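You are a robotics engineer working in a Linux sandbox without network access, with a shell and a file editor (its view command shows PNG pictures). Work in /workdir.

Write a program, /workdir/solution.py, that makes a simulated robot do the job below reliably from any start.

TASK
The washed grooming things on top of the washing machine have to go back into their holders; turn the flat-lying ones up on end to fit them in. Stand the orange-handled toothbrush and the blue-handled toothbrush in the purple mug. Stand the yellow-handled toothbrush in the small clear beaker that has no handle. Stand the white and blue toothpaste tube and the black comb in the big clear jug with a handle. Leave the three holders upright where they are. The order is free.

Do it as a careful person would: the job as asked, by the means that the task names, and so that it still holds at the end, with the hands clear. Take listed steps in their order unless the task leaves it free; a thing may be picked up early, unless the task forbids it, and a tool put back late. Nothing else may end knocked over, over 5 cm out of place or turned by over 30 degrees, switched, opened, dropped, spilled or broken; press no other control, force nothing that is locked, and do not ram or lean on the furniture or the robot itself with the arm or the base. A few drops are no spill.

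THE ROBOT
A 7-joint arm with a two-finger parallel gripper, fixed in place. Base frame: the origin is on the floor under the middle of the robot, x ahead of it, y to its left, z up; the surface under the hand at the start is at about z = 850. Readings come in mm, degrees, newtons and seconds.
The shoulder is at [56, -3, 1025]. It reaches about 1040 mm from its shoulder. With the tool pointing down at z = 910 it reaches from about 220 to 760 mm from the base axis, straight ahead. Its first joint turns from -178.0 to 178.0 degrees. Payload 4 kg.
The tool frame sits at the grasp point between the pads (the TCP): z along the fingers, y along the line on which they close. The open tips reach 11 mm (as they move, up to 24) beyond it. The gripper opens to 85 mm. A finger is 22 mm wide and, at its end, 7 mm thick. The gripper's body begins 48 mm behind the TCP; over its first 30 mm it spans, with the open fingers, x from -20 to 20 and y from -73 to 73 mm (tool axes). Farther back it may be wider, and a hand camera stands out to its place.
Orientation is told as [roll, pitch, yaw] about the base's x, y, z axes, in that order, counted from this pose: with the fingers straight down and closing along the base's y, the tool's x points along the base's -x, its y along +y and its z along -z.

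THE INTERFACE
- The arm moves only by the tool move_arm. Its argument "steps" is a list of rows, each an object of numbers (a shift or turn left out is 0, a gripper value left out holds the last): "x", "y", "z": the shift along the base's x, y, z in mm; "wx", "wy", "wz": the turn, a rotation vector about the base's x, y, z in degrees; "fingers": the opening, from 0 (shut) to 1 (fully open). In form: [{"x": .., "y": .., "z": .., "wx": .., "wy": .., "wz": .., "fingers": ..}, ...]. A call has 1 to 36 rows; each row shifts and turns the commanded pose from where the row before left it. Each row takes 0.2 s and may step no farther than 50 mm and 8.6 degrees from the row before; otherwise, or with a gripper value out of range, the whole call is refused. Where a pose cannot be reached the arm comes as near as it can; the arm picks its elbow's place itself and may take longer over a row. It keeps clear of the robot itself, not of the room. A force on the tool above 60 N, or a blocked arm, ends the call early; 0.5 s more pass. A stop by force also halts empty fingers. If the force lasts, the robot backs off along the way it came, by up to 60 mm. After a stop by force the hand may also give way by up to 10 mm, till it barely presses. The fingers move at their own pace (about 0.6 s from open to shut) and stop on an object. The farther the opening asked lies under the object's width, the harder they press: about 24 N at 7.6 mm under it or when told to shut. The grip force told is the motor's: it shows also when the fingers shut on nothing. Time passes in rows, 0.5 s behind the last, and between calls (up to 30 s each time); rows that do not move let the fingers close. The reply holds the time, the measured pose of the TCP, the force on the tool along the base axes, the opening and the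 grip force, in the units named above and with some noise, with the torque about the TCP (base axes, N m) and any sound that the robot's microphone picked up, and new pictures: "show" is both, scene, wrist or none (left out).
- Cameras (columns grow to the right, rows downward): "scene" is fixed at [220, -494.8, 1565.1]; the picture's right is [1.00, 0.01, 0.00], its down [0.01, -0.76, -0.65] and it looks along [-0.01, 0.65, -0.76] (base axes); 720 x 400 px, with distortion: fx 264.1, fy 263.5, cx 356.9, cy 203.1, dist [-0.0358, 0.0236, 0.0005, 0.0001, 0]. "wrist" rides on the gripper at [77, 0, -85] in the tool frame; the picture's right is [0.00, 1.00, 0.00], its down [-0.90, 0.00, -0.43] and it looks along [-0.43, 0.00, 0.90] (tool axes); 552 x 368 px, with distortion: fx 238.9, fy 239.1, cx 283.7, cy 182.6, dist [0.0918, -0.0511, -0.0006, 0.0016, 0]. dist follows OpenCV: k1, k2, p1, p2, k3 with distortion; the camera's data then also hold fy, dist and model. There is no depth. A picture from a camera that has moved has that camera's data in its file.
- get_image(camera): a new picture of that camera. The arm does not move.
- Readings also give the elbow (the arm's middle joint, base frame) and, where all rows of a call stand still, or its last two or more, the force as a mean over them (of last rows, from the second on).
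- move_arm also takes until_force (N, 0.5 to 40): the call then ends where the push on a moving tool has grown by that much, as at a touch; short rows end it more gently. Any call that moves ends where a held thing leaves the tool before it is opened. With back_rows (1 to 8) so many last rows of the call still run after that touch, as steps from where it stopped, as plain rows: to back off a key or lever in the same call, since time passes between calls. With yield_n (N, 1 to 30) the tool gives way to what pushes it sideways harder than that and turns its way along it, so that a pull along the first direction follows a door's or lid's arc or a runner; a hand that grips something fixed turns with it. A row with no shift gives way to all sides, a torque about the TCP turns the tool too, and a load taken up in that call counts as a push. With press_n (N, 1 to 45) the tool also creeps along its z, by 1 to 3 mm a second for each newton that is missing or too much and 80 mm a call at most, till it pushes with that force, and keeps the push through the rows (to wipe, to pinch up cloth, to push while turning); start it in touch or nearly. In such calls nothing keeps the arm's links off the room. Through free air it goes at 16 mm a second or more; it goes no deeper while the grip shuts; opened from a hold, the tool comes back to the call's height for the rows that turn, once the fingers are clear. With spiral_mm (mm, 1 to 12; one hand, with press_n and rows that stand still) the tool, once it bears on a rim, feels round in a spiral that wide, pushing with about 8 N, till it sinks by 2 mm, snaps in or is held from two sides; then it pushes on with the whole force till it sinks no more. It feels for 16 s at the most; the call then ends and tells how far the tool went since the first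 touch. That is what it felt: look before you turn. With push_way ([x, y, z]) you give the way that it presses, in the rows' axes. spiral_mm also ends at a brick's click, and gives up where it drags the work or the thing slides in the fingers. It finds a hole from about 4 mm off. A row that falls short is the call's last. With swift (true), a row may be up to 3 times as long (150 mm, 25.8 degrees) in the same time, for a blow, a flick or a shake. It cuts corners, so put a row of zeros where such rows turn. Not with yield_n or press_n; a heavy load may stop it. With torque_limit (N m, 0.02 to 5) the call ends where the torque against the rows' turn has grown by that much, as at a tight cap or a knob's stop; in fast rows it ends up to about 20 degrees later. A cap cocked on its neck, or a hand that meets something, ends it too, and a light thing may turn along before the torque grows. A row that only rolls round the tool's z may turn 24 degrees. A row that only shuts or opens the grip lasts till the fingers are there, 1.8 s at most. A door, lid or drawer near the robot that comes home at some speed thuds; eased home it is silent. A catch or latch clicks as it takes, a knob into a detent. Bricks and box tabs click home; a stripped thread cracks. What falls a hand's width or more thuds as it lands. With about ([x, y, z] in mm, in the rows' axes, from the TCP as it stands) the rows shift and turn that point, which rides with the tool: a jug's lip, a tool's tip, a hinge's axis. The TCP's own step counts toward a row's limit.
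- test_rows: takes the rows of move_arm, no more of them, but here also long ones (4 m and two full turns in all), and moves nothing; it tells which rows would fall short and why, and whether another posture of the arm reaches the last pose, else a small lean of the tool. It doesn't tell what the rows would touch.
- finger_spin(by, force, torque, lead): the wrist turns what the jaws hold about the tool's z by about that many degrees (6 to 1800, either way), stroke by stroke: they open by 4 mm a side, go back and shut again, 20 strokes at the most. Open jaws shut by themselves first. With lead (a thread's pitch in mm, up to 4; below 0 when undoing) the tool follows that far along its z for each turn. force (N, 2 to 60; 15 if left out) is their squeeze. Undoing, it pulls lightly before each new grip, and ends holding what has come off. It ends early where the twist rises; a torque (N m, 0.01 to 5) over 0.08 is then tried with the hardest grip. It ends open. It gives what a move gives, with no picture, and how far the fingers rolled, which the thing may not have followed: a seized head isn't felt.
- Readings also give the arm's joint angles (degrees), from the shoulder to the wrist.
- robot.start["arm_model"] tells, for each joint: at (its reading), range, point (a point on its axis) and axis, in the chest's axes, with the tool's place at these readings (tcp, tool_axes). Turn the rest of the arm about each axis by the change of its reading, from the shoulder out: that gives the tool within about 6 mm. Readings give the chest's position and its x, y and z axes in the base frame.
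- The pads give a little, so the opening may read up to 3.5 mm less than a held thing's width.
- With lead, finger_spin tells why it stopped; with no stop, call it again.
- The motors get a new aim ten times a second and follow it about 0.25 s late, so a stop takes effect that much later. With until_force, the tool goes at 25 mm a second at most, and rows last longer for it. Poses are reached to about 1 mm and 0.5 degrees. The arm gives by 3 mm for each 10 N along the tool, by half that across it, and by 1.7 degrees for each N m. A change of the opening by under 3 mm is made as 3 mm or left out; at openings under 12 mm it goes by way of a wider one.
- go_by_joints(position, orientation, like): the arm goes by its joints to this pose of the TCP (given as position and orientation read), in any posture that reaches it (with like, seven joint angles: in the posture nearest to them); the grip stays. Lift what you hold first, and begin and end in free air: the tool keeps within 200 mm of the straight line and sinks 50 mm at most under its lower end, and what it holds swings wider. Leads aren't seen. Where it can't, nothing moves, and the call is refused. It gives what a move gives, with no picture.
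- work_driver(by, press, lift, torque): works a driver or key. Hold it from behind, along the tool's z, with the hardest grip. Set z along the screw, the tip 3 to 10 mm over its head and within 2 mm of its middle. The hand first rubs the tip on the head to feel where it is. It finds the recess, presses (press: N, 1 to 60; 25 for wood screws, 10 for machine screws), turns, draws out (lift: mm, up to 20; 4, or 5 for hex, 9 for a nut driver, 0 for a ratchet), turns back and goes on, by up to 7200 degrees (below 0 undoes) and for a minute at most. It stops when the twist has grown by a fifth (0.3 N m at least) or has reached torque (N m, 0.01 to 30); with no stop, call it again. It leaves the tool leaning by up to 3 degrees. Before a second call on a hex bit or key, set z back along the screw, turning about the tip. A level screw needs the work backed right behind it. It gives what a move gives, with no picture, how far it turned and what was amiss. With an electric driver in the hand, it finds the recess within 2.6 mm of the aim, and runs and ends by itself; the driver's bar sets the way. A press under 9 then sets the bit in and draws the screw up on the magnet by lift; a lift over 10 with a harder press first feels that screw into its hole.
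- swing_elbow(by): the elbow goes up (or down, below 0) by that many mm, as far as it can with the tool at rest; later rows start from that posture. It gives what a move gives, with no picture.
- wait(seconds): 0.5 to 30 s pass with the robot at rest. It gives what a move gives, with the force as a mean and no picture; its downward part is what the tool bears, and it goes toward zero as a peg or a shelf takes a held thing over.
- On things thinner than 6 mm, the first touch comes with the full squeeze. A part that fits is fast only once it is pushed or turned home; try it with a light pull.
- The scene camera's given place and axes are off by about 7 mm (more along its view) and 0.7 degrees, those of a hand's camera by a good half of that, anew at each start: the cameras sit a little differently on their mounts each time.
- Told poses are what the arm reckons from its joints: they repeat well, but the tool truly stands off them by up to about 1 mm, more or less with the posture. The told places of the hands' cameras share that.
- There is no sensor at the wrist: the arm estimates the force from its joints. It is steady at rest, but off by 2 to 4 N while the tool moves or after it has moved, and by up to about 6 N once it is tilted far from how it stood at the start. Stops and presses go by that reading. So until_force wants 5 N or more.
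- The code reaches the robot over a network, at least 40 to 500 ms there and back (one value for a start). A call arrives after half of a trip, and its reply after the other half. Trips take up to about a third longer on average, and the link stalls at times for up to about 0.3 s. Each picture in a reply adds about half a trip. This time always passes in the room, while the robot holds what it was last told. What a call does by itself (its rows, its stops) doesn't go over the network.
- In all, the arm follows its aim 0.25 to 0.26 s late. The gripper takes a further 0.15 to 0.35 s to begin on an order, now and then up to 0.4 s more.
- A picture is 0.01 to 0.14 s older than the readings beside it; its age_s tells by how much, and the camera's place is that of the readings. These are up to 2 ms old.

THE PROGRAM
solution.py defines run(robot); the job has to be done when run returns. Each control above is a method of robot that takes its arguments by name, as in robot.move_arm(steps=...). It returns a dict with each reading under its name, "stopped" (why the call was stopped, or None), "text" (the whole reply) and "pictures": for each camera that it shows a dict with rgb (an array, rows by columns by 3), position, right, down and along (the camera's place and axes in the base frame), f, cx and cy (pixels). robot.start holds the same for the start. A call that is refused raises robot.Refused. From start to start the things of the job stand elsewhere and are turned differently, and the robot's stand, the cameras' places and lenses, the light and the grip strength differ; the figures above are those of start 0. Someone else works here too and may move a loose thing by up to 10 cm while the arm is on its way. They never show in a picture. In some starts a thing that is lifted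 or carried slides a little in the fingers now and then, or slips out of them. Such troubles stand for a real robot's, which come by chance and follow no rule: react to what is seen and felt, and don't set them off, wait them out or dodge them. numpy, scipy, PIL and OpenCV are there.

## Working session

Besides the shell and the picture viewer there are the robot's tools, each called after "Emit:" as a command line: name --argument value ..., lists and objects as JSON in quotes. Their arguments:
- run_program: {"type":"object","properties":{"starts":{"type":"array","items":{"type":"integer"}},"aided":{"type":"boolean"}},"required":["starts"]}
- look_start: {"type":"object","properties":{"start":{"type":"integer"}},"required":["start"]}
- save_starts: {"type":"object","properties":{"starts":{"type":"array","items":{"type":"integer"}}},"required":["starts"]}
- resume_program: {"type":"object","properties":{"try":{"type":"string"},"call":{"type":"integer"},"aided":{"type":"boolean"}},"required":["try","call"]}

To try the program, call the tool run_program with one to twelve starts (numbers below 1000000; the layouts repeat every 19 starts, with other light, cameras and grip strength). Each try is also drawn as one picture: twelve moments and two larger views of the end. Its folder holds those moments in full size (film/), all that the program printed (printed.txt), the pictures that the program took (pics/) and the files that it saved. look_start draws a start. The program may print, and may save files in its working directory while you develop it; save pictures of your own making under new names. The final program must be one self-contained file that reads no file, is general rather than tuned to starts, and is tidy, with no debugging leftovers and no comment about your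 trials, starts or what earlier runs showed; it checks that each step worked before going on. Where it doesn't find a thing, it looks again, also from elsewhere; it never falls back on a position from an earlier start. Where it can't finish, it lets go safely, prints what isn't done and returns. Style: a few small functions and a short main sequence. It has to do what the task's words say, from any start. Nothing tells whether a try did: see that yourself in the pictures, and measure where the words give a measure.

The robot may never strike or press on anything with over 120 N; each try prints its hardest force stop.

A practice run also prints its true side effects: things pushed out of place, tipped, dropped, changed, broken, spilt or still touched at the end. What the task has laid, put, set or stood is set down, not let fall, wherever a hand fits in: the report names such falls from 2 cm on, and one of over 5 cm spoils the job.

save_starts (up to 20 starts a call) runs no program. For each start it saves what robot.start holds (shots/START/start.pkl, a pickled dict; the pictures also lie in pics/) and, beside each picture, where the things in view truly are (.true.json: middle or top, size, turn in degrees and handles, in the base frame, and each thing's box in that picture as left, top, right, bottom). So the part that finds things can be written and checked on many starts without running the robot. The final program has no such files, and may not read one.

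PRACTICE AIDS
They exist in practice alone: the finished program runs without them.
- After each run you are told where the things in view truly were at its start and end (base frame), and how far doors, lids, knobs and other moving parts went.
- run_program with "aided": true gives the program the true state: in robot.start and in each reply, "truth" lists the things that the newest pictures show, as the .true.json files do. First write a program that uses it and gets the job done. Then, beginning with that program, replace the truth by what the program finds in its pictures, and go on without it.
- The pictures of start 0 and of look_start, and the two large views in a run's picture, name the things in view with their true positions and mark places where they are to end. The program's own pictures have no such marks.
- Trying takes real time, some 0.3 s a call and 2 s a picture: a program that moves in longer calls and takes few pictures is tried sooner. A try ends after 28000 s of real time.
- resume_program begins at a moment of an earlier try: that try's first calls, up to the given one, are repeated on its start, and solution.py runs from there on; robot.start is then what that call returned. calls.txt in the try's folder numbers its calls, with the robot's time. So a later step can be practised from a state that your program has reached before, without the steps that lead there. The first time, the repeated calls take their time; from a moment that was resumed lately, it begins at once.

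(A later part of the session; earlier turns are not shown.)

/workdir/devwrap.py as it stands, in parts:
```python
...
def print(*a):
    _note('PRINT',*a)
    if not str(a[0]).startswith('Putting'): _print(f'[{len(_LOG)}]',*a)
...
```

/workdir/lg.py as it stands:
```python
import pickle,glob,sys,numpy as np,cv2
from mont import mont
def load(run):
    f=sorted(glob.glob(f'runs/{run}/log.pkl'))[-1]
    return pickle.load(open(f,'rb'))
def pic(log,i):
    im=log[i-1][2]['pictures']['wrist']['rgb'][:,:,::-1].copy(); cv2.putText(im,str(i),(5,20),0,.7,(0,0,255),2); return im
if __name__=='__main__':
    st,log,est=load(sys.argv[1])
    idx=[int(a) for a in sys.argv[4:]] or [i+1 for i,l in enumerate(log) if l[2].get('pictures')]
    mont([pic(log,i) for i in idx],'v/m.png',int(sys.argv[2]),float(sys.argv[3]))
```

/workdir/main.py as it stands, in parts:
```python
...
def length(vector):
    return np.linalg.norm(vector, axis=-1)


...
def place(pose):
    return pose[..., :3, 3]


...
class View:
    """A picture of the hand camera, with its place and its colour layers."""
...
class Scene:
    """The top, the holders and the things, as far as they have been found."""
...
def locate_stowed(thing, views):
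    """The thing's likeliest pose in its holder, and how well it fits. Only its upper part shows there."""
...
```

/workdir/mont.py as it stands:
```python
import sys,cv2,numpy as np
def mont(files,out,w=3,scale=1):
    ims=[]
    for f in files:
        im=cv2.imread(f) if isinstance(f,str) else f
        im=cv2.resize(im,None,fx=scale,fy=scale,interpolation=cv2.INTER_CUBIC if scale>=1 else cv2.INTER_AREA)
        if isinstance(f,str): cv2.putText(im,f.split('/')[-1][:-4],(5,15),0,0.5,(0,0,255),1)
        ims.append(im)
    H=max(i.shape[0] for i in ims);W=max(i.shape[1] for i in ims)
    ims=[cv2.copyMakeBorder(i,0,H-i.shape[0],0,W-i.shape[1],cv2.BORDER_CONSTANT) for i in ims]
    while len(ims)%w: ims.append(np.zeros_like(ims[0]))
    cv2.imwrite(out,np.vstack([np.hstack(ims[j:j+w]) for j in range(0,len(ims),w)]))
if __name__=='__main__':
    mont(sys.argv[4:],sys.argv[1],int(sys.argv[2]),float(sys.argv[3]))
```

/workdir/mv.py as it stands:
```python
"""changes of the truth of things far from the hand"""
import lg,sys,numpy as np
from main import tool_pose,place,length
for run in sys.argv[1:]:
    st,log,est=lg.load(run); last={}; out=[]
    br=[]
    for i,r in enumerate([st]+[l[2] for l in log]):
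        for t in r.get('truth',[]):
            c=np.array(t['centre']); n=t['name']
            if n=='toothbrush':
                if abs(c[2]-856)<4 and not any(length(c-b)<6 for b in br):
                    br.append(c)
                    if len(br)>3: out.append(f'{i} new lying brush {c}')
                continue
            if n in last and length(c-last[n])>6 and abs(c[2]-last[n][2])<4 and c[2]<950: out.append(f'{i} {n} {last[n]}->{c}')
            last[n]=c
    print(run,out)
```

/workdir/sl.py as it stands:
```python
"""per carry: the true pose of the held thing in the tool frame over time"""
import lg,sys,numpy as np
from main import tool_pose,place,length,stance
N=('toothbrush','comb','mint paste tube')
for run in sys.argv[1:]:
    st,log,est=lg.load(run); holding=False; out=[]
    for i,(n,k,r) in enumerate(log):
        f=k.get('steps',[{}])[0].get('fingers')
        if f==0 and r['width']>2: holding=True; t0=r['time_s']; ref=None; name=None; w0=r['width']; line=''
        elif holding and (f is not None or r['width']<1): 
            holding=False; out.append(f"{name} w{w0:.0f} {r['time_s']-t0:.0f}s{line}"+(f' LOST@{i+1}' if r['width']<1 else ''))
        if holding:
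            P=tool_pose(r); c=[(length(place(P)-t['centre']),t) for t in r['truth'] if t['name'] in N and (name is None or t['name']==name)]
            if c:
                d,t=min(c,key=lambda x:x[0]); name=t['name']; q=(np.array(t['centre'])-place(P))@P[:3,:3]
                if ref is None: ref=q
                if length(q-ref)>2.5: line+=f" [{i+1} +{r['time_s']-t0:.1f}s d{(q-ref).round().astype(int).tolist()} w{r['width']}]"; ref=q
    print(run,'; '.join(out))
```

Emit:
run_program --starts '[9,10,11,12,14,15]' --aided true

```text
start 9: the program ran to its end; ended at 735 s after 268 calls; force stops 0; side effects: none; picture: runs/014_start9/film.png
truly, at the start (base frame, mm): toothbrush middle [418.0, 106.0, 856.0], turned 68.0 degrees; purple tooth mug middle [565.0, 538.0, 894.0], turned 43.0 degrees; toothbrush middle [487.0, 164.0, 856.0], turned 68.0 degrees; mint paste tube middle [286.0, 490.0, 929.0], turned -162.0 degrees; measuring jug middle [586.0, 344.0, 913.0], turned 112.0 degrees; comb middle [422.0, 379.0, 852.0], turned -151.0 degrees; toothbrush middle [286.0, 295.0, 856.0], turned 68.0 degrees; rinsing beaker middle [132.0, 438.0, 893.0], turned 2.0 degrees; mouthwash bottle cap middle [566.0, -99.0, 1051.0], turned -45.0 degrees; mouthwash bottle middle [566.0, -99.0, 974.0], turned -45.0 degrees; cold cream jar lid middle [651.0, -28.0, 939.0], turned -35.0 degrees; cold cream jar middle [651.0, -28.0, 916.0], turned -35.0 degrees
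truly, at the end (base frame, mm): toothbrush middle [589.0, 550.0, 939.0], turned 22.0 degrees; purple tooth mug middle [565.0, 538.0, 894.0], turned 43.0 degrees; toothbrush middle [590.0, 536.0, 937.0], turned 2.0 degrees; mint paste tube middle [582.0, 379.0, 933.0], turned 166.0 degrees; measuring jug middle [586.0, 344.0, 913.0], turned 112.0 degrees; comb middle [572.0, 361.0, 933.0], turned 76.0 degrees; toothbrush middle [158.0, 439.0, 939.0], turned 20.0 degrees; rinsing beaker middle [132.0, 438.0, 893.0], turned 2.0 degrees; hair wax jar lid middle [438.0, 580.0, 883.0], turned -45.0 degrees
truly, parts that move: washing machine soap drawer slides from 0 (shut) to 160 (open) mm: 0 at the start, 0 to 0 on the way, 0 at the end; washer tap lever turns from 0 (shut) to 90 (open) degrees: 90 at the start, 90 to 90 on the way, 90 at the end; hand soap bottle pump slides from 0 (shut) to 13 (open) mm: -0 at the start, -0 to -0 on the way, -0 at the end; washing machine programme dial turns from 0 (shut) to 300 (open) degrees: 0 at the start, 0 to 0 on the way, 0 at the end; ultrasonic cleaner lid turns from 0 (shut) to 100 (open) degrees: -0 at the start, -0 to -0 on the way, -0 at the end; ultrasonic cleaner start button slides from 0 (shut) to 3 (open) mm: -0 at the start, -0 to -0 on the way, -0 at the end

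start 10: the program ran to its end; ended at 487 s after 210 calls; force stops 0; side effects: none; picture: runs/014_start10/film.png
truly, at the start (base frame, mm): toothbrush middle [454.0, 71.0, 856.0], turned 67.0 degrees; purple tooth mug middle [467.0, 409.0, 894.0], turned 49.0 degrees; toothbrush middle [523.0, 128.0, 856.0], turned 67.0 degrees; mint paste tube middle [607.0, 464.0, 929.0], turned -171.0 degrees; measuring jug middle [590.0, 242.0, 913.0], turned 54.0 degrees; comb middle [396.0, 268.0, 852.0], turned -32.0 degrees; toothbrush middle [321.0, 260.0, 856.0], turned 67.0 degrees; rinsing beaker middle [223.0, 413.0, 893.0], turned 96.0 degrees
truly, at the end (base frame, mm): toothbrush middle [489.0, 392.0, 941.0], turned -24.0 degrees; purple tooth mug middle [468.0, 409.0, 894.0], turned 49.0 degrees; toothbrush middle [493.0, 405.0, 937.0], turned -5.0 degrees; mint paste tube middle [608.0, 270.0, 933.0], turned 159.0 degrees; measuring jug middle [590.0, 242.0, 913.0], turned 54.0 degrees; comb middle [600.0, 254.0, 933.0], turned 69.0 degrees; toothbrush middle [249.0, 407.0, 939.0], turned 8.0 degrees; rinsing beaker middle [224.0, 413.0, 893.0], turned 96.0 degrees; hair wax jar lid middle [474.0, 544.0, 883.0], turned -45.0 degrees
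truly, parts that move: washing machine soap drawer slides from 0 (shut) to 160 (open) mm: 0 at the start, 0 to 0 on the way, 0 at the end; washer tap lever turns from 0 (shut) to 90 (open) degrees: 90 at the start, 90 to 90 on the way, 90 at the end; washing machine programme dial turns from 0 (shut) to 300 (open) degrees: 0 at the start, 0 to 0 on the way, 0 at the end; hand soap bottle pump slides from 0 (shut) to 13 (open) mm: -0 at the start, -0 to -0 on the way, -0 at the end; ultrasonic cleaner lid turns from 0 (shut) to 100 (open) degrees: -0 at the start, -0 to -0 on the way, -0 at the end

start 11: the program ran to its end; ended at 487 s after 222 calls; force stops 0; side effects: none; picture: runs/014_start11/film.png
truly, at the start (base frame, mm): toothbrush middle [489.0, 106.0, 856.0], turned 68.0 degrees; purple tooth mug middle [453.0, 388.0, 894.0], turned -36.0 degrees; toothbrush middle [558.0, 164.0, 856.0], turned 68.0 degrees; mint paste tube middle [307.0, 580.0, 929.0], turned -152.0 degrees; measuring jug middle [695.0, 279.0, 913.0], turned 55.0 degrees; comb middle [233.0, 374.0, 852.0], turned -135.0 degrees; toothbrush middle [356.0, 295.0, 856.0], turned 68.0 degrees; rinsing beaker middle [439.0, 695.0, 893.0], turned 113.0 degrees; mouthwash bottle cap middle [636.0, -99.0, 1051.0], turned -45.0 degrees; mouthwash bottle middle [636.0, -99.0, 974.0], turned -45.0 degrees
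truly, at the end (base frame, mm): toothbrush middle [475.0, 373.0, 942.0], turned -16.0 degrees; purple tooth mug middle [453.0, 388.0, 894.0], turned -36.0 degrees; toothbrush middle [478.0, 383.0, 937.0], turned -17.0 degrees; mint paste tube middle [709.0, 307.0, 933.0], turned 176.0 degrees; measuring jug middle [695.0, 279.0, 913.0], turned 55.0 degrees; comb middle [713.0, 288.0, 933.0], turned -94.0 degrees; toothbrush middle [463.0, 701.0, 939.0], turned 23.0 degrees; rinsing beaker middle [439.0, 695.0, 893.0], turned 113.0 degrees
truly, parts that move: washing machine start button slides from 0 (shut) to 3 (open) mm: -0 at the start, -0 to -0 on the way, -0 at the end; washing machine soap drawer slides from 0 (shut) to 160 (open) mm: 0 at the start, 0 to 0 on the way, 0 at the end; washing machine programme dial turns from 0 (shut) to 300 (open) degrees: 0 at the start, 0 to 0 on the way, 0 at the end; washing machine power button slides from 0 (shut) to 3 (open) mm: -0 at the start, -0 to -0 on the way, -0 at the end; ultrasonic cleaner lid turns from 0 (shut) to 100 (open) degrees: -0 at the start, -0 to -0 on the way, -0 at the end; washer tap lever turns from 0 (shut) to 90 (open) degrees: 90 at the start, 90 to 90 on the way, 90 at the end; hand soap bottle pump slides from 0 (shut) to 13 (open) mm: -0 at the start, -0 to -0 on the way, -0 at the end; ultrasonic cleaner start button slides from 0 (shut) to 3 (open) mm: -0 at the start, -0 to -0 on the way, -0 at the end

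start 12: the program ran to its end; ended at 523 s after 208 calls; force stops 0; side effects: none; picture: runs/014_start12/film.png
truly, at the start (base frame, mm): toothbrush middle [489.0, 106.0, 856.0], turned 68.0 degrees; purple tooth mug middle [551.0, 291.0, 894.0], turned -3.0 degrees; toothbrush middle [558.0, 164.0, 856.0], turned 68.0 degrees; mint paste tube middle [536.0, 665.0, 929.0], turned -101.0 degrees; measuring jug middle [681.0, 351.0, 913.0], turned 139.0 degrees; comb middle [343.0, 539.0, 852.0], turned 74.0 degrees; toothbrush middle [356.0, 295.0, 856.0], turned 68.0 degrees; rinsing beaker middle [225.0, 394.0, 893.0], turned 85.0 degrees; washing machine programme dial middle [257.0, 201.0, 760.0], turned to 0.0 degrees (shut 0.0, open 300.0); mouthwash bottle cap middle [636.0, -99.0, 1051.0], turned -45.0 degrees
truly, at the end (base frame, mm): toothbrush middle [578.0, 288.0, 938.0], turned 25.0 degrees; purple tooth mug middle [551.0, 291.0, 894.0], turned -3.0 degrees; toothbrush middle [571.0, 274.0, 937.0], turned -21.0 degrees; mint paste tube middle [668.0, 369.0, 933.0], turned -121.0 degrees; measuring jug middle [681.0, 351.0, 913.0], turned 139.0 degrees; comb middle [635.0, 376.0, 933.0], turned -16.0 degrees; toothbrush middle [250.0, 391.0, 939.0], turned -5.0 degrees; rinsing beaker middle [226.0, 394.0, 893.0], turned 85.0 degrees
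truly, parts that move: washing machine programme dial turns from 0 (shut) to 300 (open) degrees: 0 at the start, 0 to 0 on the way, 0 at the end; washing machine soap drawer slides from 0 (shut) to 160 (open) mm: 0 at the start, 0 to 0 on the way, 0 at the end; washer tap lever turns from 0 (shut) to 90 (open) degrees: 90 at the start, 90 to 90 on the way, 90 at the end; ultrasonic cleaner lid turns from 0 (shut) to 100 (open) degrees: -0 at the start, -0 to -0 on the way, -0 at the end; hand soap bottle pump slides from 0 (shut) to 13 (open) mm: -0 at the start, -0 to -0 on the way, -0 at the end

start 14: the program ran to its end; ended at 530 s after 210 calls; force stops 0; side effects: none; picture: runs/014_start14/film.png
truly, at the start (base frame, mm): toothbrush middle [489.0, 35.0, 856.0], turned 68.0 degrees; purple tooth mug middle [585.0, 402.0, 894.0], turned -145.0 degrees; toothbrush middle [558.0, 93.0, 856.0], turned 68.0 degrees; mint paste tube middle [448.0, 627.0, 929.0], turned -170.0 degrees; measuring jug middle [657.0, 182.0, 913.0], turned -178.0 degrees; comb middle [451.0, 297.0, 852.0], turned 159.0 degrees; toothbrush middle [356.0, 224.0, 856.0], turned 68.0 degrees; rinsing beaker middle [333.0, 398.0, 893.0], turned 119.0 degrees; hair wax jar lid middle [509.0, 509.0, 883.0], turned -45.0 degrees; hair wax jar middle [509.0, 509.0, 867.0], turned -45.0 degrees; washing machine programme dial middle [257.0, 130.0, 760.0], turned to 0.0 degrees (shut 0.0, open 300.0)
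truly, at the end (base frame, mm): toothbrush middle [605.0, 383.0, 938.0], turned -24.0 degrees; purple tooth mug middle [585.0, 402.0, 894.0], turned -145.0 degrees; toothbrush middle [610.0, 396.0, 937.0], turned -19.0 degrees; mint paste tube middle [640.0, 194.0, 933.0], turned 148.0 degrees; measuring jug middle [657.0, 182.0, 913.0], turned -178.0 degrees; comb middle [631.0, 178.0, 933.0], turned -124.0 degrees; toothbrush middle [358.0, 395.0, 939.0], turned -7.0 degrees; rinsing beaker middle [333.0, 398.0, 893.0], turned 119.0 degrees; hair wax jar lid middle [509.0, 509.0, 883.0], turned -45.0 degrees
truly, parts that move: washing machine programme dial turns from 0 (shut) to 300 (open) degrees: 0 at the start, 0 to 0 on the way, 0 at the end; washing machine soap drawer slides from 0 (shut) to 160 (open) mm: 0 at the start, 0 to 0 on the way, 0 at the end; washer tap lever turns from 0 (shut) to 90 (open) degrees: 90 at the start, 90 to 90 on the way, 90 at the end; hand soap bottle pump slides from 0 (shut) to 13 (open) mm: -0 at the start, -0 to -0 on the way, -0 at the end; washing machine power button slides from 0 (shut) to 3 (open) mm: -0 at the start, -0 to -0 on the way, -0 at the end; washing machine start button slides from 0 (shut) to 3 (open) mm: -0 at the start, -0 to -0 on the way, -0 at the end; ultrasonic cleaner lid turns from 0 (shut) to 100 (open) degrees: -0 at the start, -0 to -0 on the way, -0 at the end; tumble dryer water tank slides from 0 (shut) to 200 (open) mm: 0 at the start, 0 to 0 on the way, 0 at the end

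start 15: the program ran to its end; ended at 509 s after 215 calls; force stops 0; side effects: none; picture: runs/014_start15/film.png
truly, at the start (base frame, mm): toothbrush middle [454.0, 71.0, 856.0], turned 68.0 degrees; purple tooth mug middle [486.0, 422.0, 894.0], turned 95.0 degrees; toothbrush middle [523.0, 129.0, 856.0], turned 68.0 degrees; mint paste tube middle [355.0, 598.0, 929.0], turned 9.0 degrees; measuring jug middle [644.0, 278.0, 913.0], turned -16.0 degrees; comb middle [398.0, 365.0, 852.0], turned 130.0 degrees; toothbrush middle [321.0, 260.0, 856.0], turned 68.0 degrees; rinsing beaker middle [194.0, 404.0, 893.0], turned -147.0 degrees; mouthwash bottle cap middle [601.0, -134.0, 1051.0], turned -45.0 degrees; mouthwash bottle middle [601.0, -134.0, 974.0], turned -45.0 degrees
truly, at the end (base frame, mm): toothbrush middle [508.0, 428.0, 940.0], turned -19.0 degrees; purple tooth mug middle [486.0, 422.0, 894.0], turned 95.0 degrees; toothbrush middle [512.0, 416.0, 937.0], turned 5.0 degrees; mint paste tube middle [670.0, 278.0, 933.0], turned -31.0 degrees; measuring jug middle [644.0, 278.0, 913.0], turned -16.0 degrees; comb middle [663.0, 264.0, 933.0], turned 58.0 degrees; toothbrush middle [219.0, 398.0, 939.0], turned -6.0 degrees; rinsing beaker middle [194.0, 404.0, 893.0], turned -147.0 degrees; hair wax jar lid middle [474.0, 545.0, 883.0], turned -45.0 degrees
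truly, parts that move: washing machine soap drawer slides from 0 (shut) to 160 (open) mm: 0 at the start, 0 to 0 on the way, 0 at the end; washer tap lever turns from 0 (shut) to 90 (open) degrees: 90 at the start, 90 to 90 on the way, 90 at the end; ultrasonic cleaner lid turns from 0 (shut) to 100 (open) degrees: -0 at the start, -0 to -0 on the way, -0 at the end; washing machine programme dial turns from 0 (shut) to 300 (open) degrees: 0 at the start, 0 to 0 on the way, 0 at the end; hand soap bottle pump slides from 0 (shut) to 13 (open) mm: -0 at the start, -0 to -0 on the way, -0 at the end; basin tap lever turns from 0 (shut) to 28 (open) degrees: -0 at the start, -0 to -0 on the way, -0 at the end
```

```bash
cd /workdir && cat runs/014_start9/printed.txt; python3 tr.py 014_start9 0 70 est | cut -c1-190 | head -90
```

```text
0     TRUE br [418, 106, 856] y68 t90; mug [565, 538, 894] y43 t0; br [487, 164, 856] y68 t90; tube [286, 490, 929] y-162 t0; jug [586, 344, 913] y112 t0; comb [422, 379, 852] y-151 t0; br [
8     TRUE wax [438, 580, 867] y-45 t0
9 calibrate [-0.2 -0.9 -2.8 0.4] 
9 top <[404.1 372.1 850. ] z-az 0 lean 0 x-az 41> 1.67 
21 holder mug <[566.7 540.7 850. ] z-az 0 lean 0 x-az 0> 1.17 
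25 holder mug <[563. 537.8 850. ] z-az 0 lean 0 x-az 0> 1.11 
25 holder jug <[577.7 357.2 850. ] z-az 0 lean 0 x-az 0> 0.43 
29 holder jug <[576.8 362.1 850. ] z-az 0 lean 0 x-az 0> 0.54 
29 handle jug <[576.8 362.1 850. ] z-az 0 lean 0 x-az -72> 
29 holder beaker <[127.9 436. 850. ] z-az 0 lean 0 x-az 0> 0.39 
33 holder beaker <[130.6 439.5 850. ] z-az 0 lean 0 x-az 0> 0.36 
33 loose blue <[421.7 229.3 856. ] z-az -44 lean 90 x-az 136> 0.98 
33 loose orange <[353.5 172.1 856. ] z-az -45 lean 90 x-az 135> 0.94 
33 loose yellow <[220.9 361.2 856. ] z-az -45 lean 90 x-az 135> 0.76 
33 loose comb <[350. 337.6 852.5] z-az 29 lean 90 x-az -151> 0.71 
33 loose tube <[284.7 486.5 850. ] z-az 0 lean 0 x-az -73> 0.53 
33 PRINT Putting the tube in the jug.
33 plan_grip tube hand [ 287.2 478.4 988.5 -252.7 -45. ] held [ 91.9 0. 103.9] open 78 
38 loose tube <[285.7 488.3 850. ] z-az 0 lean 0 x-az 107> 0.83 
38 plan_grip tube hand [ 288.1 480.1 988.5 -253.4 -45. ] held [ 91.9 0. 103.9] open 78 
42     TRUE tube [286, 490, 968] y-162 t1
43 held tube <[ 91.9 0.6 103.9] z-az -180 lean 135 x-az -180> 0.69 
43 plan_setting tube [ 3.5 13.8 73.5 -5.7] 
44     TRUE tube [473, 272, 1073] y179 t21
46     TRUE tube [581, 370, 1077] y166 t5
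47 held tube <[ 91.6 -1.5 103.6] z-az 179 lean 135 x-az 179> 0.70 
48     TRUE tube [578, 371, 1084] y165 t5
49     TRUE tube [578, 371, 1066] y165 t5
50     TRUE tube [579, 372, 934] y166 t5
51     TRUE tube [582, 381, 933] y166 t1
52     TRUE tube [581, 379, 933] y166 t0
59 holder jug <[577.2 362.5 850. ] z-az 0 lean 0 x-az 0> 0.51 
59 stowed tube <[582.3 380.3 854. ] z-az -115 lean 1 x-az 73> 0.25 
59 PRINT Putting the comb in the jug.
59 plan_grip comb hand [ 369.6 348.3 876.8 -151.3 20. ] held [121.1 0. 69.9] open 54 
63 loose comb <[493.1 414.9 852.5] z-az -151 lean 90 x-az 29> 0.66 
63 plan_grip comb hand [ 372.8 347.9 876.8 -150.9 20. ] held [121.1 -0. 69.9] open 54 
65 loose comb <[494.6 415.6 852.5] z-az -151 lean 90 x-az 29> 0.72 
65 plan_grip comb hand [ 374.2 348.7 876.8 -150.9 20. ] held [121.1 -0. 69.9] open 54 
68 mv 12 t 186.3 [ 374.6 348.4 872.8 -151.1 20. ] F [1.4, -1.5, 2.1] w 54.5 stopped in row 12 as was asked; the commanded pose now lies on the row's line, as far along as th
69 wait 0 t 187.6 [ 374.5 348.5 872.8 -151.1 20.1] F [1.5, -1.7, 1.8] w 54.5 
```

```bash
cd /workdir && python3 tr.py 014_start9 70 300 est | grep -v TRUE | cut -c1-150 | head -90
```

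```text
73 held comb <[121. 3.1 69.9] z-az -179 lean 110 x-az 1> 0.43 
73 plan_setting comb [ -8.5 -16.8 73.3 6.7] 
77 held comb <[120.4 -2.5 69.7] z-az 179 lean 110 x-az -1> 0.48 
89 holder jug <[577. 361.5 850. ] z-az 0 lean 0 x-az 0> 0.51 
89 stowed tube <[586.6 377.4 854. ] z-az 166 lean 2 x-az 76> 0.06 
89 stowed comb <[569.8 345.4 854. ] z-az 74 lean 11 x-az 83> 0.45 
89 PRINT Putting the blue in the mug.
89 plan_grip blue hand [513.6 139.6 877.2 -44.3 30. ] held [100.6 0. 82.6] open 32 
93 loose blue <[423.7 232.5 856. ] z-az -45 lean 90 x-az 135> 0.94 
93 plan_grip blue hand [514.5 141.7 877.2 -45. 30. ] held [100.6 -0. 82.6] open 32 
95 loose blue <[423.8 231.6 856. ] z-az -44 lean 90 x-az 136> 0.96 
95 plan_grip blue hand [515.7 141.9 877.2 -44.3 30. ] held [100.6 0. 82.6] open 32 
98 mv 13 t 262.6 [516.2 142. 875.8 -44.3 29.9] F [0.7, -1.0, 1.8] w 32.3 stopped in row 12 as was asked; the commanded pose now lies on the row's line
99 wait 0 t 263.8 [516.2 142.1 875.8 -44.3 29.9] F [0.7, -1.2, 1.2] w 32.3 
103 held blue <[101.8 0. 83.3] z-az -180 lean 120 x-az 0> 0.81 
103 plan_setting blue [9.2 0.7 5.3 5.8] 
107 held blue <[103.1 -0.7 84. ] z-az 180 lean 120 x-az -0> 0.81 
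119 holder mug <[563.5 537.9 850. ] z-az 0 lean 0 x-az 0> 1.03 
119 stowed blue <[543.3 535.4 854. ] z-az 5 lean 28 x-az 22> 1.12 
119 PRINT Putting the orange in the mug.
119 plan_grip orange hand [444.3 81.3 877.2 -45. 30. ] held [100.6 0. 82.6] open 32 
123 loose orange <[355.6 174.4 856. ] z-az -45 lean 90 x-az 135> 0.88 
123 plan_grip orange hand [446.4 83.6 877.2 -45. 30. ] held [100.6 0. 82.6] open 32 
125 loose orange <[354.8 173.5 856. ] z-az -44 lean 90 x-az 136> 0.94 
125 plan_grip orange hand [447.2 84.3 877.2 -44. 30. ] held [100.6 0. 82.6] open 32 
128 mv 13 t 326.0 [447.4 84.3 875.7 -43.8 30.1] F [1.7, -0.2, 0.1] w 32.0 stopped in row 12 as was asked; the commanded pose now lies on the row's lin
129 wait 0 t 327.2 [447.5 84.4 875.7 -43.8 30.1] F [1.6, 0.0, -0.3] w 32.0 
133 held orange <[102.7 -0. 83.8] z-az 180 lean 120 x-az -0> 0.79 
133 plan_setting orange [-4.8 15.7 13.2 12. ] 
137 held orange <[103.4 -0.2 84.2] z-az 180 lean 120 x-az -0> 0.81 
149 holder mug <[564.3 537.9 850. ] z-az 0 lean 0 x-az 0> 0.92 
149 stowed blue <[544.8 535.4 854. ] z-az 4 lean 28 x-az 22> 1.14 
149 stowed orange <[545.6 546.9 854. ] z-az 9 lean 25 x-az 38> 1.08 
149 PRINT Putting the yellow in the beaker.
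149 plan_grip yellow hand [311.7 270.4 877.2 -45. 30. ] held [100.6 0. 82.6] open 32 
153 loose yellow <[221.7 362.9 856. ] z-az -44 lean 90 x-az 136> 0.79 
153 plan_grip yellow hand [313.6 273.2 877.2 -44.3 30. ] held [100.6 0. 82.6] open 32 
155 loose yellow <[223.4 362.5 856. ] z-az -45 lean 90 x-az 135> 0.85 
155 plan_grip yellow hand [314.2 271.7 877.2 -45. 30. ] held [100.6 0. 82.6] open 32 
158 mv 12 t 389.3 [314.7 272.1 875.8 -45.3 29.9] F [2.7, -0.6, 1.5] w 31.7 stopped in row 10 as was asked; the commanded pose now lies on the row's li
159 wait 0 t 390.6 [314.6 272.2 875.8 -45.2 29.9] F [2.7, -0.1, 1.1] w 31.7 
163 held yellow <[103.4 -1. 84.2] z-az 179 lean 120 x-az -1> 0.69 
163 plan_setting yellow [-6.4 -0.9 10.6 12.3] 
167 held yellow <[104.7 -2.1 85. ] z-az 179 lean 120 x-az -1> 0.58 
179 holder beaker <[129.6 435.3 850. ] z-az 0 lean 0 x-az 0> 0.34 
179 stowed yellow <[107.4 432.3 854. ] z-az 10 lean 30 x-az 45> 0.79 
194 holder mug <[561.7 533.4 850. ] z-az 0 lean 0 x-az 0> 0.97 
198 holder mug <[562.6 537.6 850. ] z-az 0 lean 0 x-az 0> 0.91 
198 holder jug <[577.7 361.7 850. ] z-az 0 lean 0 x-az 0> 0.36 
202 holder jug <[576.9 361.7 850. ] z-az 0 lean 0 x-az 0> 0.51 
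202 handle jug <[576.9 361.7 850. ] z-az 0 lean 0 x-az -72> 
202 holder beaker <[126.9 437.9 850. ] z-az 0 lean 0 x-az 0> 0.48 
206 holder beaker <[130. 439.2 850. ] z-az 0 lean 0 x-az 0> 0.35 
206 stowed blue <[544.7 535. 854. ] z-az 5 lean 28 x-az 25> 1.11 
206 stowed orange <[546.6 547.6 854. ] z-az 7 lean 24 x-az 32> 1.10 
206 stowed yellow <[109.4 430.9 854. ] z-az 13 lean 28 x-az 48> 0.77 
206 stowed comb <[574.9 344.8 854. ] z-az 93 lean 11 x-az 82> 0.46 
206 stowed tube <[590.1 373. 854. ] z-az -145 lean 3 x-az 110> 0.05 
206 loose tube <[618.4 541.1 850. ] z-az 0 lean 0 x-az 126> 0.15 
210 loose tube <[605.2 529.2 850. ] z-az 0 lean 0 x-az -78> 0.15 
210 loose tube <[224.4 440.8 850. ] z-az 0 lean 0 x-az 55> 0.13 
214 loose tube <[261.2 442.7 850. ] z-az 0 lean 0 x-az 57> 0.08 
214 loose tube <[615.6 462.1 868.1] z-az 72 lean 95 x-az 72> 0.09 
218 loose tube <[590.9 455.2 868.1] z-az 86 lean 95 x-az 86> 0.09 
218 loose tube <[622.1 413.9 850. ] z-az 0 lean 0 x-az 129> 0.09 
222 loose tube <[636.1 403. 850. ] z-az 0 lean 0 x-az -72> 0.03 
222 stowed tube <[590.1 373. 854. ] z-az -145 lean 3 x-az 110> 0.05 
237 holder mug <[562.5 535.8 850. ] z-az 0 lean 0 x-az 0> 0.98 
241 holder mug <[562.6 537.6 850. ] z-az 0 lean 0 x-az 0> 0.94 
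241 holder jug <[576.9 361.7 850. ] z-az 0 lean 0 x-az 0> 0.37 
245 holder jug <[577. 361.5 850. ] z-az 0 lean 0 x-az 0> 0.49 
245 handle jug <[577. 361.5 850. ] z-az 0 lean 0 x-az -68> 
245 holder beaker <[128.5 435.1 850. ] z-az 0 lean 0 x-az 0> 0.44 
249 holder beaker <[129.7 434.9 850. ] z-az 0 lean 0 x-az 0> 0.33 
249 stowed blue <[544.3 534.1 854. ] z-az 6 lean 29 x-az 23> 1.14 
249 stowed orange <[546. 548.2 854. ] z-az 7 lean 25 x-az 36> 1.11 
249 stowed yellow <[107.4 433.4 854. ] z-az 9 lean 30 x-az 50> 0.78 
249 stowed comb <[573. 345.9 854. ] z-az 88 lean 11 x-az 81> 0.45 
249 loose tube <[618.7 532.6 850. ] z-az 0 lean 0 x-az 108> 0.15 
253 loose tube <[605.5 529.3 850. ] z-az 0 lean 0 x-az 103> 0.15 
253 loose tube <[198.1 475.7 850. ] z-az 0 lean 0 x-az -27> 0.08 
257 loose tube <[204.6 499.7 850. ] z-az 0 lean 0 x-az -34> 0.08 
257 loose tube <[672.3 433.2 868.1] z-az 89 lean 95 x-az 89> 0.05 
261 loose tube <[680.7 480.8 868.1] z-az 146 lean 95 x-az 146> 0.03 
261 loose tube <[246.8 454.5 850. ] z-az 0 lean 0 x-az -106> 0.05 
265 loose tube <[267. 437.6 850. ] z-az 0 lean 0 x-az -122> 0.10 
265 stowed tube <[585.2 378.2 854. ] z-az 169 lean 1 x-az 78> 0.07 
```

```bash
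cd /workdir && python3 lg.py 014_start9 3 1 57 59 87 89 200 202
```

```text
(no output)
```

View /workdir/v/m.png

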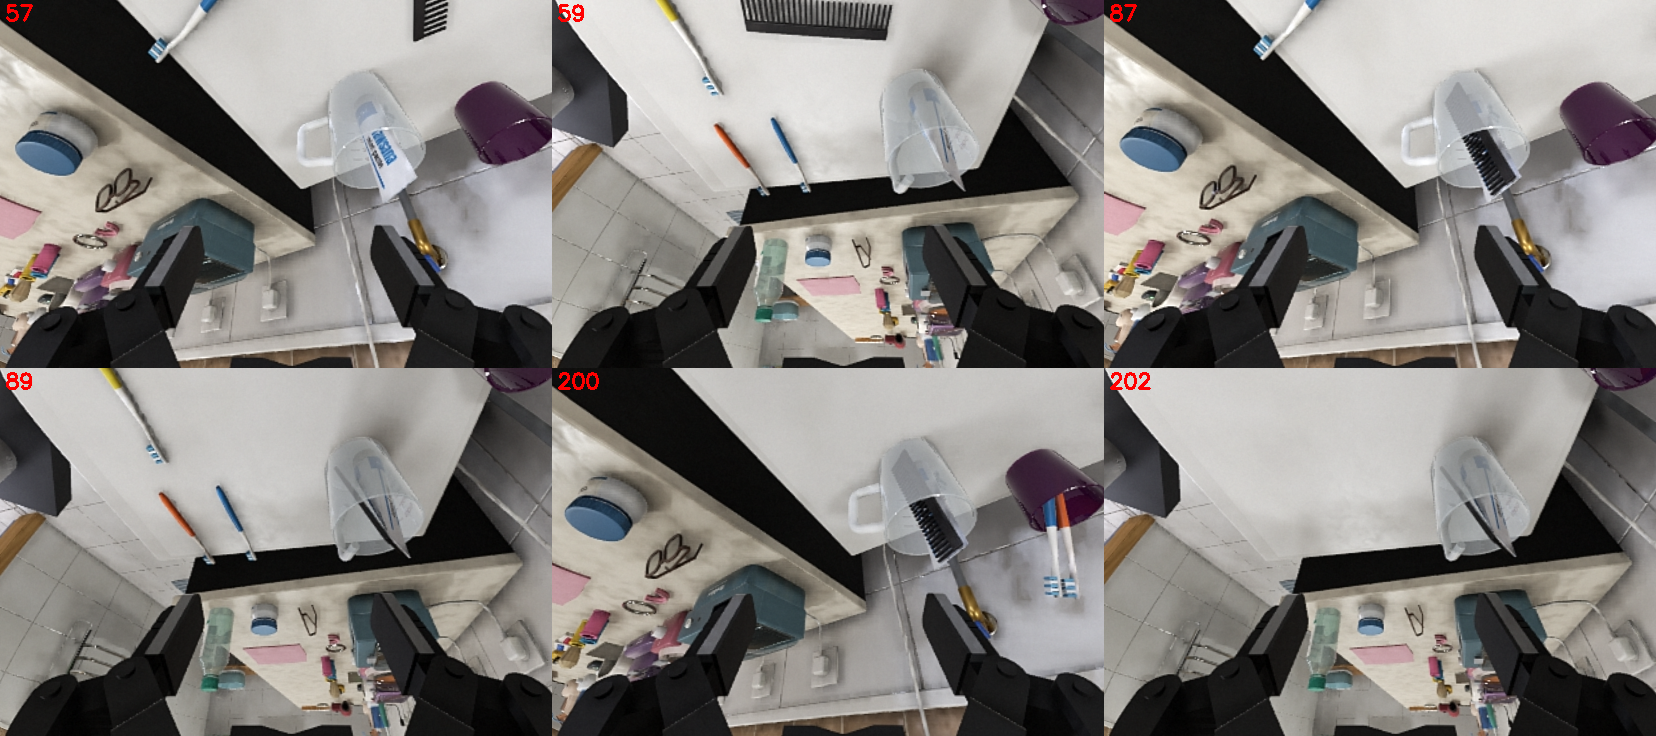

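```bash
cd /workdir && cat lg.py | head -30; ls runs; cat > t9.py <<'EOF'
"""stowed scores: true and false, from the logs"""
import lg,sys,re,numpy as np,main as M
from collections import defaultdict
res=defaultdict(list)
for run in sys.argv[1:]:
    st,log,est=lg.load(run)
    mount=[e[3] for e in est if e[1]=='calibrate'][-1]
    sc=M.Scene(np.eye(4))
    done=set()
    for k,(i,name,who,r) in enumerate(est):
        if name=='locate_stowed':
            res[who[0].split()[-1],'in'].append(round(float(r[1]),2))
        if name=='plan_setting': done.add(who[0])
        if name=='locate_holder' and r[1]>0.25:
            pics=[j for j in range(max(i-4,0),i) if log[j][2].get('pictures')]
            if len(pics)==2 and log[pics[-1]][2]['position'][2]<1180 and pics[-1]==i-1:
                h=[h for h in sc.holders if h.name==who[0]][0]; h.pose=r[0]
                if abs(M.length(M.place(h.pose)[:2]-np.array(log[pics[-1]][2]['position'][:2])))>200: continue
                views=[M.View(log[j][2],mount) for j in pics]
                for t in sc.things:
                    if t.holder is h and t.name not in done:
                        res[t.name.split()[-1],'out'].append(round(float(M.locate_stowed(t,views)[1]),2))
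for k in sorted(res): print(k,sorted(res[k]))
EOF
python3 t9.py $(cd runs; ls -d 013_* 014_*)
```

```text
import pickle,glob,sys,numpy as np,cv2
from mont import mont
def load(run):
    f=sorted(glob.glob(f'runs/{run}/log.pkl'))[-1]
    return pickle.load(open(f,'rb'))
def pic(log,i):
    im=log[i-1][2]['pictures']['wrist']['rgb'][:,:,::-1].copy(); cv2.putText(im,str(i),(5,20),0,.7,(0,0,255),2); return im
if __name__=='__main__':
    st,log,est=load(sys.argv[1])
    idx=[int(a) for a in sys.argv[4:]] or [i+1 for i,l in enumerate(log) if l[2].get('pictures')]
    mont([pic(log,i) for i in idx],'v/m.png',int(sys.argv[2]),float(sys.argv[3]))
002_start0
003_start0
003_start1
003_start2
003_start3
003_start4
003_start5
003_start6
003_start7
003_start8
003_start9
004_start10
004_start11
004_start12
004_start13
004_start14
004_start15
004_start16
004_start17
004_start18
005_start0
006_start0
007_start0
007_start1
008_start0
008_start1
009_start2
009_start3
009_start4
009_start5
009_start6
009_start7
010_start0
010_start1
010_start4
010_start6
011_start1
012_start6
013_start10
013_start11
013_start12
013_start13
013_start8
013_start9
014_start10
014_start11
014_start12
014_start14
014_start15
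014_start9
('comb', 'in') [0.34, 0.34, 0.35, 0.35, 0.35, 0.36, 0.36, 0.36, 0.36, 0.36, 0.36, 0.39, 0.4, 0.42, 0.43, 0.43, 0.43, 0.43, 0.45, 0.45, 0.45, 0.45, 0.45, 0.45, 0.45, 0.46, 0.47, 0.52, 0.52]
('comb', 'out') [0.1, 0.11, 0.11, 0.12, 0.12, 0.12, 0.13, 0.13, 0.13, 0.13, 0.13, 0.13, 0.14, 0.14, 0.14, 0.14, 0.15, 0.15, 0.15, 0.16, 0.16, 0.16, 0.16, 0.17, 0.17, 0.17, 0.17, 0.17, 0.17, 0.18, 0.18, 0.18, 0.19, 0.2, 0.21]
('toothbrush', 'in') [0.7, 0.7, 0.72, 0.73, 0.74, 0.74, 0.76, 0.76, 0.76, 0.76, 0.77, 0.78, 0.79, 0.79, 0.8, 0.82, 0.83, 0.84, 0.86, 0.86, 0.87, 0.87, 0.88, 0.89, 0.9, 0.9, 0.9, 0.9, 0.9, 0.91, 0.91, 0.91, 0.91, 0.91, 0.92, 0.92, 0.92, 0.92, 0.92, 0.92, 0.93, 0.93, 0.93, 0.93, 0.93, 0.94, 0.94, 0.94, 0.94, 0.94, 0.95, 0.95, 0.95, 0.95, 0.95, 0.95, 0.95, 0.95, 0.95, 0.96, 0.96, 0.96, 0.96, 0.96, 0.96, 0.96, 0.97, 0.97, 0.97, 0.97, 0.97, 0.97, 0.97, 0.97, 0.97, 0.98, 0.98, 0.98, 0.98, 0.98, 0.98, 0.98, 0.99, 0.99, 0.99, 1.0, 1.0, 1.0, 1.0, 1.01, 1.01, 1.01, 1.02, 1.08, 1.1, 1.1, 1.1, 1.11, 1.11, 1.11, 1.12, 1.12, 1.14, 1.14]
('toothbrush', 'out') [0.02, 0.03, 0.03, 0.03, 0.03, 0.03, 0.03, 0.03, 0.03, 0.03, 0.03, 0.03, 0.03, 0.03, 0.03, 0.03, 0.03, 0.03, 0.04, 0.04, 0.04, 0.04, 0.04, 0.05, 0.05, 0.05, 0.06, 0.06, 0.06, 0.06, 0.06, 0.06, 0.06, 0.07, 0.07, 0.07, 0.07, 0.07, 0.07, 0.07, 0.07, 0.14, 0.14, 0.14, 0.14, 0.16, 0.16, 0.17, 0.17, 0.18, 0.18, 0.18, 0.22, 0.23, 0.23, 0.23, 0.23, 0.23, 0.25, 0.27, 0.27, 0.27, 0.29, 0.36, 0.36]
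('tube', 'in') [0.05, 0.05, 0.06, 0.06, 0.06, 0.06, 0.07, 0.07, 0.07, 0.08, 0.09, 0.09, 0.1, 0.1, 0.11, 0.12, 0.13, 0.14, 0.18, 0.2, 0.2, 0.2, 0.2, 0.2, 0.2, 0.2, 0.2, 0.2, 0.2, 0.21, 0.22, 0.22, 0.22, 0.22, 0.22, 0.22, 0.22, 0.23, 0.24, 0.24, 0.24, 0.25, 0.25, 0.25, 0.25, 0.25, 0.27, 0.27, 0.29]
('tube', 'out') [0.0, 0.0, 0.0, 0.0, 0.0, 0.0, 0.0, 0.0, 0.0, 0.01, 0.01, 0.01, 0.01, 0.01, 0.01, 0.01, 0.01]
```

```bash
cd /workdir && cat > t10.py <<'EOF'
"""score distributions from the logs"""
import lg,sys,numpy as np
from collections import defaultdict
res=defaultdict(list)
for run in sys.argv[2:]:
    st,log,est=lg.load(run)
    for k,(i,name,who,r) in enumerate(est):
        if name==sys.argv[1]: res[who[0]].append(round(float(r[1]),2))
for k in sorted(res): v=sorted(res[k]); print(k,len(v),v[:14],'... med',v[len(v)//2],'max',v[-1])
EOF
R=$(cd runs; ls -d 013_* 014_*); python3 t10.py locate_held $R;  python3 t10.py locate_holder $R; python3 t10.py locate_loose $R; python3 sl.py $R | head -70; python3 mv.py $R
```

```text
blue toothbrush 26 [0.71, 0.72, 0.73, 0.74, 0.75, 0.75, 0.76, 0.76, 0.76, 0.77, 0.77, 0.78, 0.78, 0.78] ... med 0.78 max 0.81
comb 24 [0.35, 0.35, 0.38, 0.43, 0.43, 0.44, 0.46, 0.47, 0.47, 0.48, 0.48, 0.49, 0.49, 0.49] ... med 0.49 max 0.64
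orange toothbrush 24 [0.68, 0.69, 0.71, 0.73, 0.74, 0.74, 0.75, 0.75, 0.75, 0.76, 0.76, 0.77, 0.77, 0.77] ... med 0.77 max 0.81
toothpaste tube 26 [0.44, 0.44, 0.48, 0.49, 0.49, 0.49, 0.54, 0.55, 0.55, 0.55, 0.57, 0.62, 0.63, 0.65] ... med 0.65 max 0.74
yellow toothbrush 27 [0.54, 0.55, 0.57, 0.57, 0.58, 0.59, 0.61, 0.61, 0.61, 0.61, 0.61, 0.62, 0.62, 0.63] ... med 0.63 max 0.69
beaker 102 [0.12, 0.13, 0.15, 0.16, 0.17, 0.18, 0.2, 0.21, 0.22, 0.22, 0.22, 0.24, 0.25, 0.26] ... med 0.35 max 0.59
jug 103 [0.31, 0.32, 0.33, 0.33, 0.33, 0.34, 0.34, 0.34, 0.35, 0.35, 0.35, 0.35, 0.35, 0.35] ... med 0.42 max 0.56
mug 105 [0.91, 0.91, 0.91, 0.91, 0.92, 0.94, 0.94, 0.94, 0.96, 0.96, 0.96, 0.96, 0.96, 0.97] ... med 1.1 max 1.33
blue toothbrush 43 [0.76, 0.82, 0.83, 0.84, 0.84, 0.87, 0.87, 0.87, 0.88, 0.88, 0.88, 0.88, 0.9, 0.9] ... med 0.93 max 1.0
comb 77 [0.47, 0.49, 0.49, 0.5, 0.5, 0.5, 0.51, 0.51, 0.52, 0.52, 0.52, 0.52, 0.52, 0.52] ... med 0.55 max 0.77
orange toothbrush 43 [0.73, 0.8, 0.82, 0.83, 0.84, 0.84, 0.84, 0.84, 0.84, 0.85, 0.85, 0.85, 0.86, 0.86] ... med 0.89 max 0.97
toothpaste tube 65 [0.02, 0.03, 0.03, 0.03, 0.03, 0.05, 0.05, 0.06, 0.06, 0.06, 0.06, 0.07, 0.08, 0.08] ... med 0.4 max 0.83
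yellow toothbrush 57 [0.67, 0.7, 0.7, 0.7, 0.71, 0.71, 0.71, 0.71, 0.71, 0.71, 0.72, 0.72, 0.72, 0.72] ... med 0.76 max 0.85
013_start10 mint paste tube w37 21s; comb w33 31s; toothbrush w6 24s; toothbrush w6 23s; toothbrush w6 31s; toothbrush w6 33s; toothbrush w6 31s; toothbrush w6 31s; toothbrush w6 32s
013_start11 mint paste tube w39 22s; comb w33 6s; toothbrush w6 22s; toothbrush w6 24s [248 +7.8s d[-1, -1, 2] w5.9]; toothbrush w6 24s [284 +22.9s d[-2, -2, 0] w5.9]; comb w33 6s
013_start12 mint paste tube w38 8s; mint paste tube w38 8s; mint paste tube w37 25s; comb w33 32s [160 +14.4s d[-2, 0, 3] w32.8]; toothbrush w6 25s; toothbrush w6 27s [220 +8.0s d[-2, 0, 6] w6.0]; toothbrush w6 29s [252 +15.3s d[1, 1, 2] w6.0]
013_start13 mint paste tube w39 20s; comb w33 30s; toothbrush w6 21s; toothbrush w6 21s; toothbrush w6 22s
013_start8 mint paste tube w41 21s; comb w33 30s; toothbrush w6 22s; toothbrush w6 23s; toothbrush w6 23s
013_start9 mint paste tube w39 22s; comb w33 27s; toothbrush w6 24s; toothbrush w6 25s; toothbrush w6 29s
014_start10 mint paste tube w40 21s; comb w33 31s; toothbrush w6 24s; toothbrush w6 25s; toothbrush w6 23s
014_start11 mint paste tube w39 21s; comb w33 33s [81 +31.4s d[-3, 0, 1] w32.8]; toothbrush w6 41s [106 +8.1s d[0, 0, 3] w5.9]; toothbrush w6 24s; toothbrush w6 22s
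014_start12 mint paste tube w37 25s; comb w33 27s [73 +10.0s d[-5, 2, 6] w32.8] [75 +13.7s d[5, 0, 2] w32.8]; toothbrush w6 26s; toothbrush w6 27s; toothbrush w6 26s
014_start14 mint paste tube w40 26s; comb w33 34s; toothbrush w6 25s; toothbrush w6 26s; toothbrush w6 25s
014_start15 mint paste tube w40 24s; comb w33 23s; toothbrush w6 24s; toothbrush w6 24s; toothbrush w6 32s
014_start9 mint paste tube w39 22s; comb w33 28s; toothbrush w6 24s; toothbrush w6 25s; toothbrush w6 25s
013_start10 ['82 comb [603. 241. 935.]->[602. 248. 933.]', '262 new lying brush [316. 256. 858.]', '371 new lying brush [312. 251. 856.]']
013_start11 []
013_start12 []
013_start13 ['82 comb [591. 392. 934.]->[599. 393. 933.]']
013_start8 []
013_start9 ['147 comb [569. 347. 935.]->[572. 353. 933.]']
014_start10 ['51 mint paste tube [605. 266. 934.]->[606. 272. 933.]', '82 comb [597. 247. 935.]->[600. 254. 933.]']
014_start11 ['82 comb [711. 282. 935.]->[713. 288. 933.]']
014_start12 []
014_start14 ['51 mint paste tube [637. 188. 934.]->[640. 194. 933.]', '82 comb [627. 172. 934.]->[631. 178. 933.]']
014_start15 ['52 mint paste tube [665. 275. 934.]->[670. 279. 933.]', '83 comb [658. 258. 934.]->[663. 264. 933.]']
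014_start9 ['51 mint paste tube [579. 372. 934.]->[582. 381. 933.]', '81 comb [570. 355. 936.]->[572. 361. 933.]']
```

```bash
cd /workdir && cat > t11.py <<'EOF'
"""holder fits against the truth"""
import lg,sys,numpy as np
NAME={'beaker':'rinsing beaker','jug':'measuring jug','mug':'purple tooth mug'}
for run in sys.argv[2:]:
    st,log,est=lg.load(run)
    tr=[t for r in [st]+[l[2] for l in log] for t in r.get('truth',[]) if t['name']==NAME[sys.argv[1]]][0]
    c=np.array(tr['centre'][:2],float)
    if sys.argv[1]=='jug': c+=21.5*np.array([np.cos(np.radians(tr['yaw'])),np.sin(np.radians(tr['yaw']))])
    out=[]
    for i,name,who,r in est:
        if name=='locate_holder' and who[0]==sys.argv[1]:
            near=np.linalg.norm(r[0][:2,3]-np.array(log[i-1][2]['position'][:2]))<190 and log[i-1][2]['position'][2]<1180
            out.append(f"{'c' if near else 's'}{r[1]:.2f}/{np.linalg.norm(r[0][:2,3]-c):.0f}")
    print(run,int(np.linalg.norm(c)),' '.join(out))
EOF
R=$(cd runs; ls -d 013_* 014_*); python3 t11.py beaker $R
```

```text
013_start10 469 s0.33/1 c0.33/2 s0.25/134 c0.17/153 s0.22/275 c0.15/281 s0.21/280 c0.16/285 s0.20/134 c0.12/141 s0.39/3 c0.32/2 s0.30/1 c0.33/2 s0.24/134 c0.18/157 s0.22/280 c0.13/281 c0.22/2 c0.33/2 s0.41/3 c0.30/2 s0.30/1 c0.31/2
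013_start11 822 s0.46/1 s0.50/1 s0.46/2 s0.55/1 s0.51/1 s0.55/1 s0.49/1 s0.53/2 s0.53/2 s0.47/1 s0.57/1 s0.57/2 s0.55/2 s0.52/1 s0.58/2
013_start12 453 s0.32/2 c0.39/1 s0.27/1 c0.41/0 s0.40/2 c0.38/0 c0.40/1 s0.38/2 c0.40/1
013_start13 666 s0.34/3 c0.37/1 c0.41/2 s0.41/2 c0.36/1
013_start8 579 s0.36/1 c0.34/3 c0.34/3 s0.42/1 c0.32/3
013_start9 457 s0.37/4 c0.41/2 s0.32/4 c0.39/4 s0.35/4 c0.39/2 c0.41/4 s0.38/4 c0.42/4 s0.37/3 c0.41/4
014_start10 469 s0.26/3 c0.32/4 c0.31/3 s0.30/1 c0.30/1
014_start11 822 s0.51/2 s0.59/1 s0.56/2 s0.47/1 s0.59/1
014_start12 453 s0.35/3 c0.35/3 c0.28/3 s0.31/1 c0.31/4
014_start14 518 s0.37/6 c0.28/4 c0.32/4 s0.31/6 c0.33/4
014_start15 448 s0.34/4 c0.32/4 c0.29/4 c0.28/1 s0.34/2 c0.30/4
014_start9 457 s0.39/5 c0.36/2 c0.34/4 s0.48/5 c0.35/2 s0.44/5 c0.33/4
```

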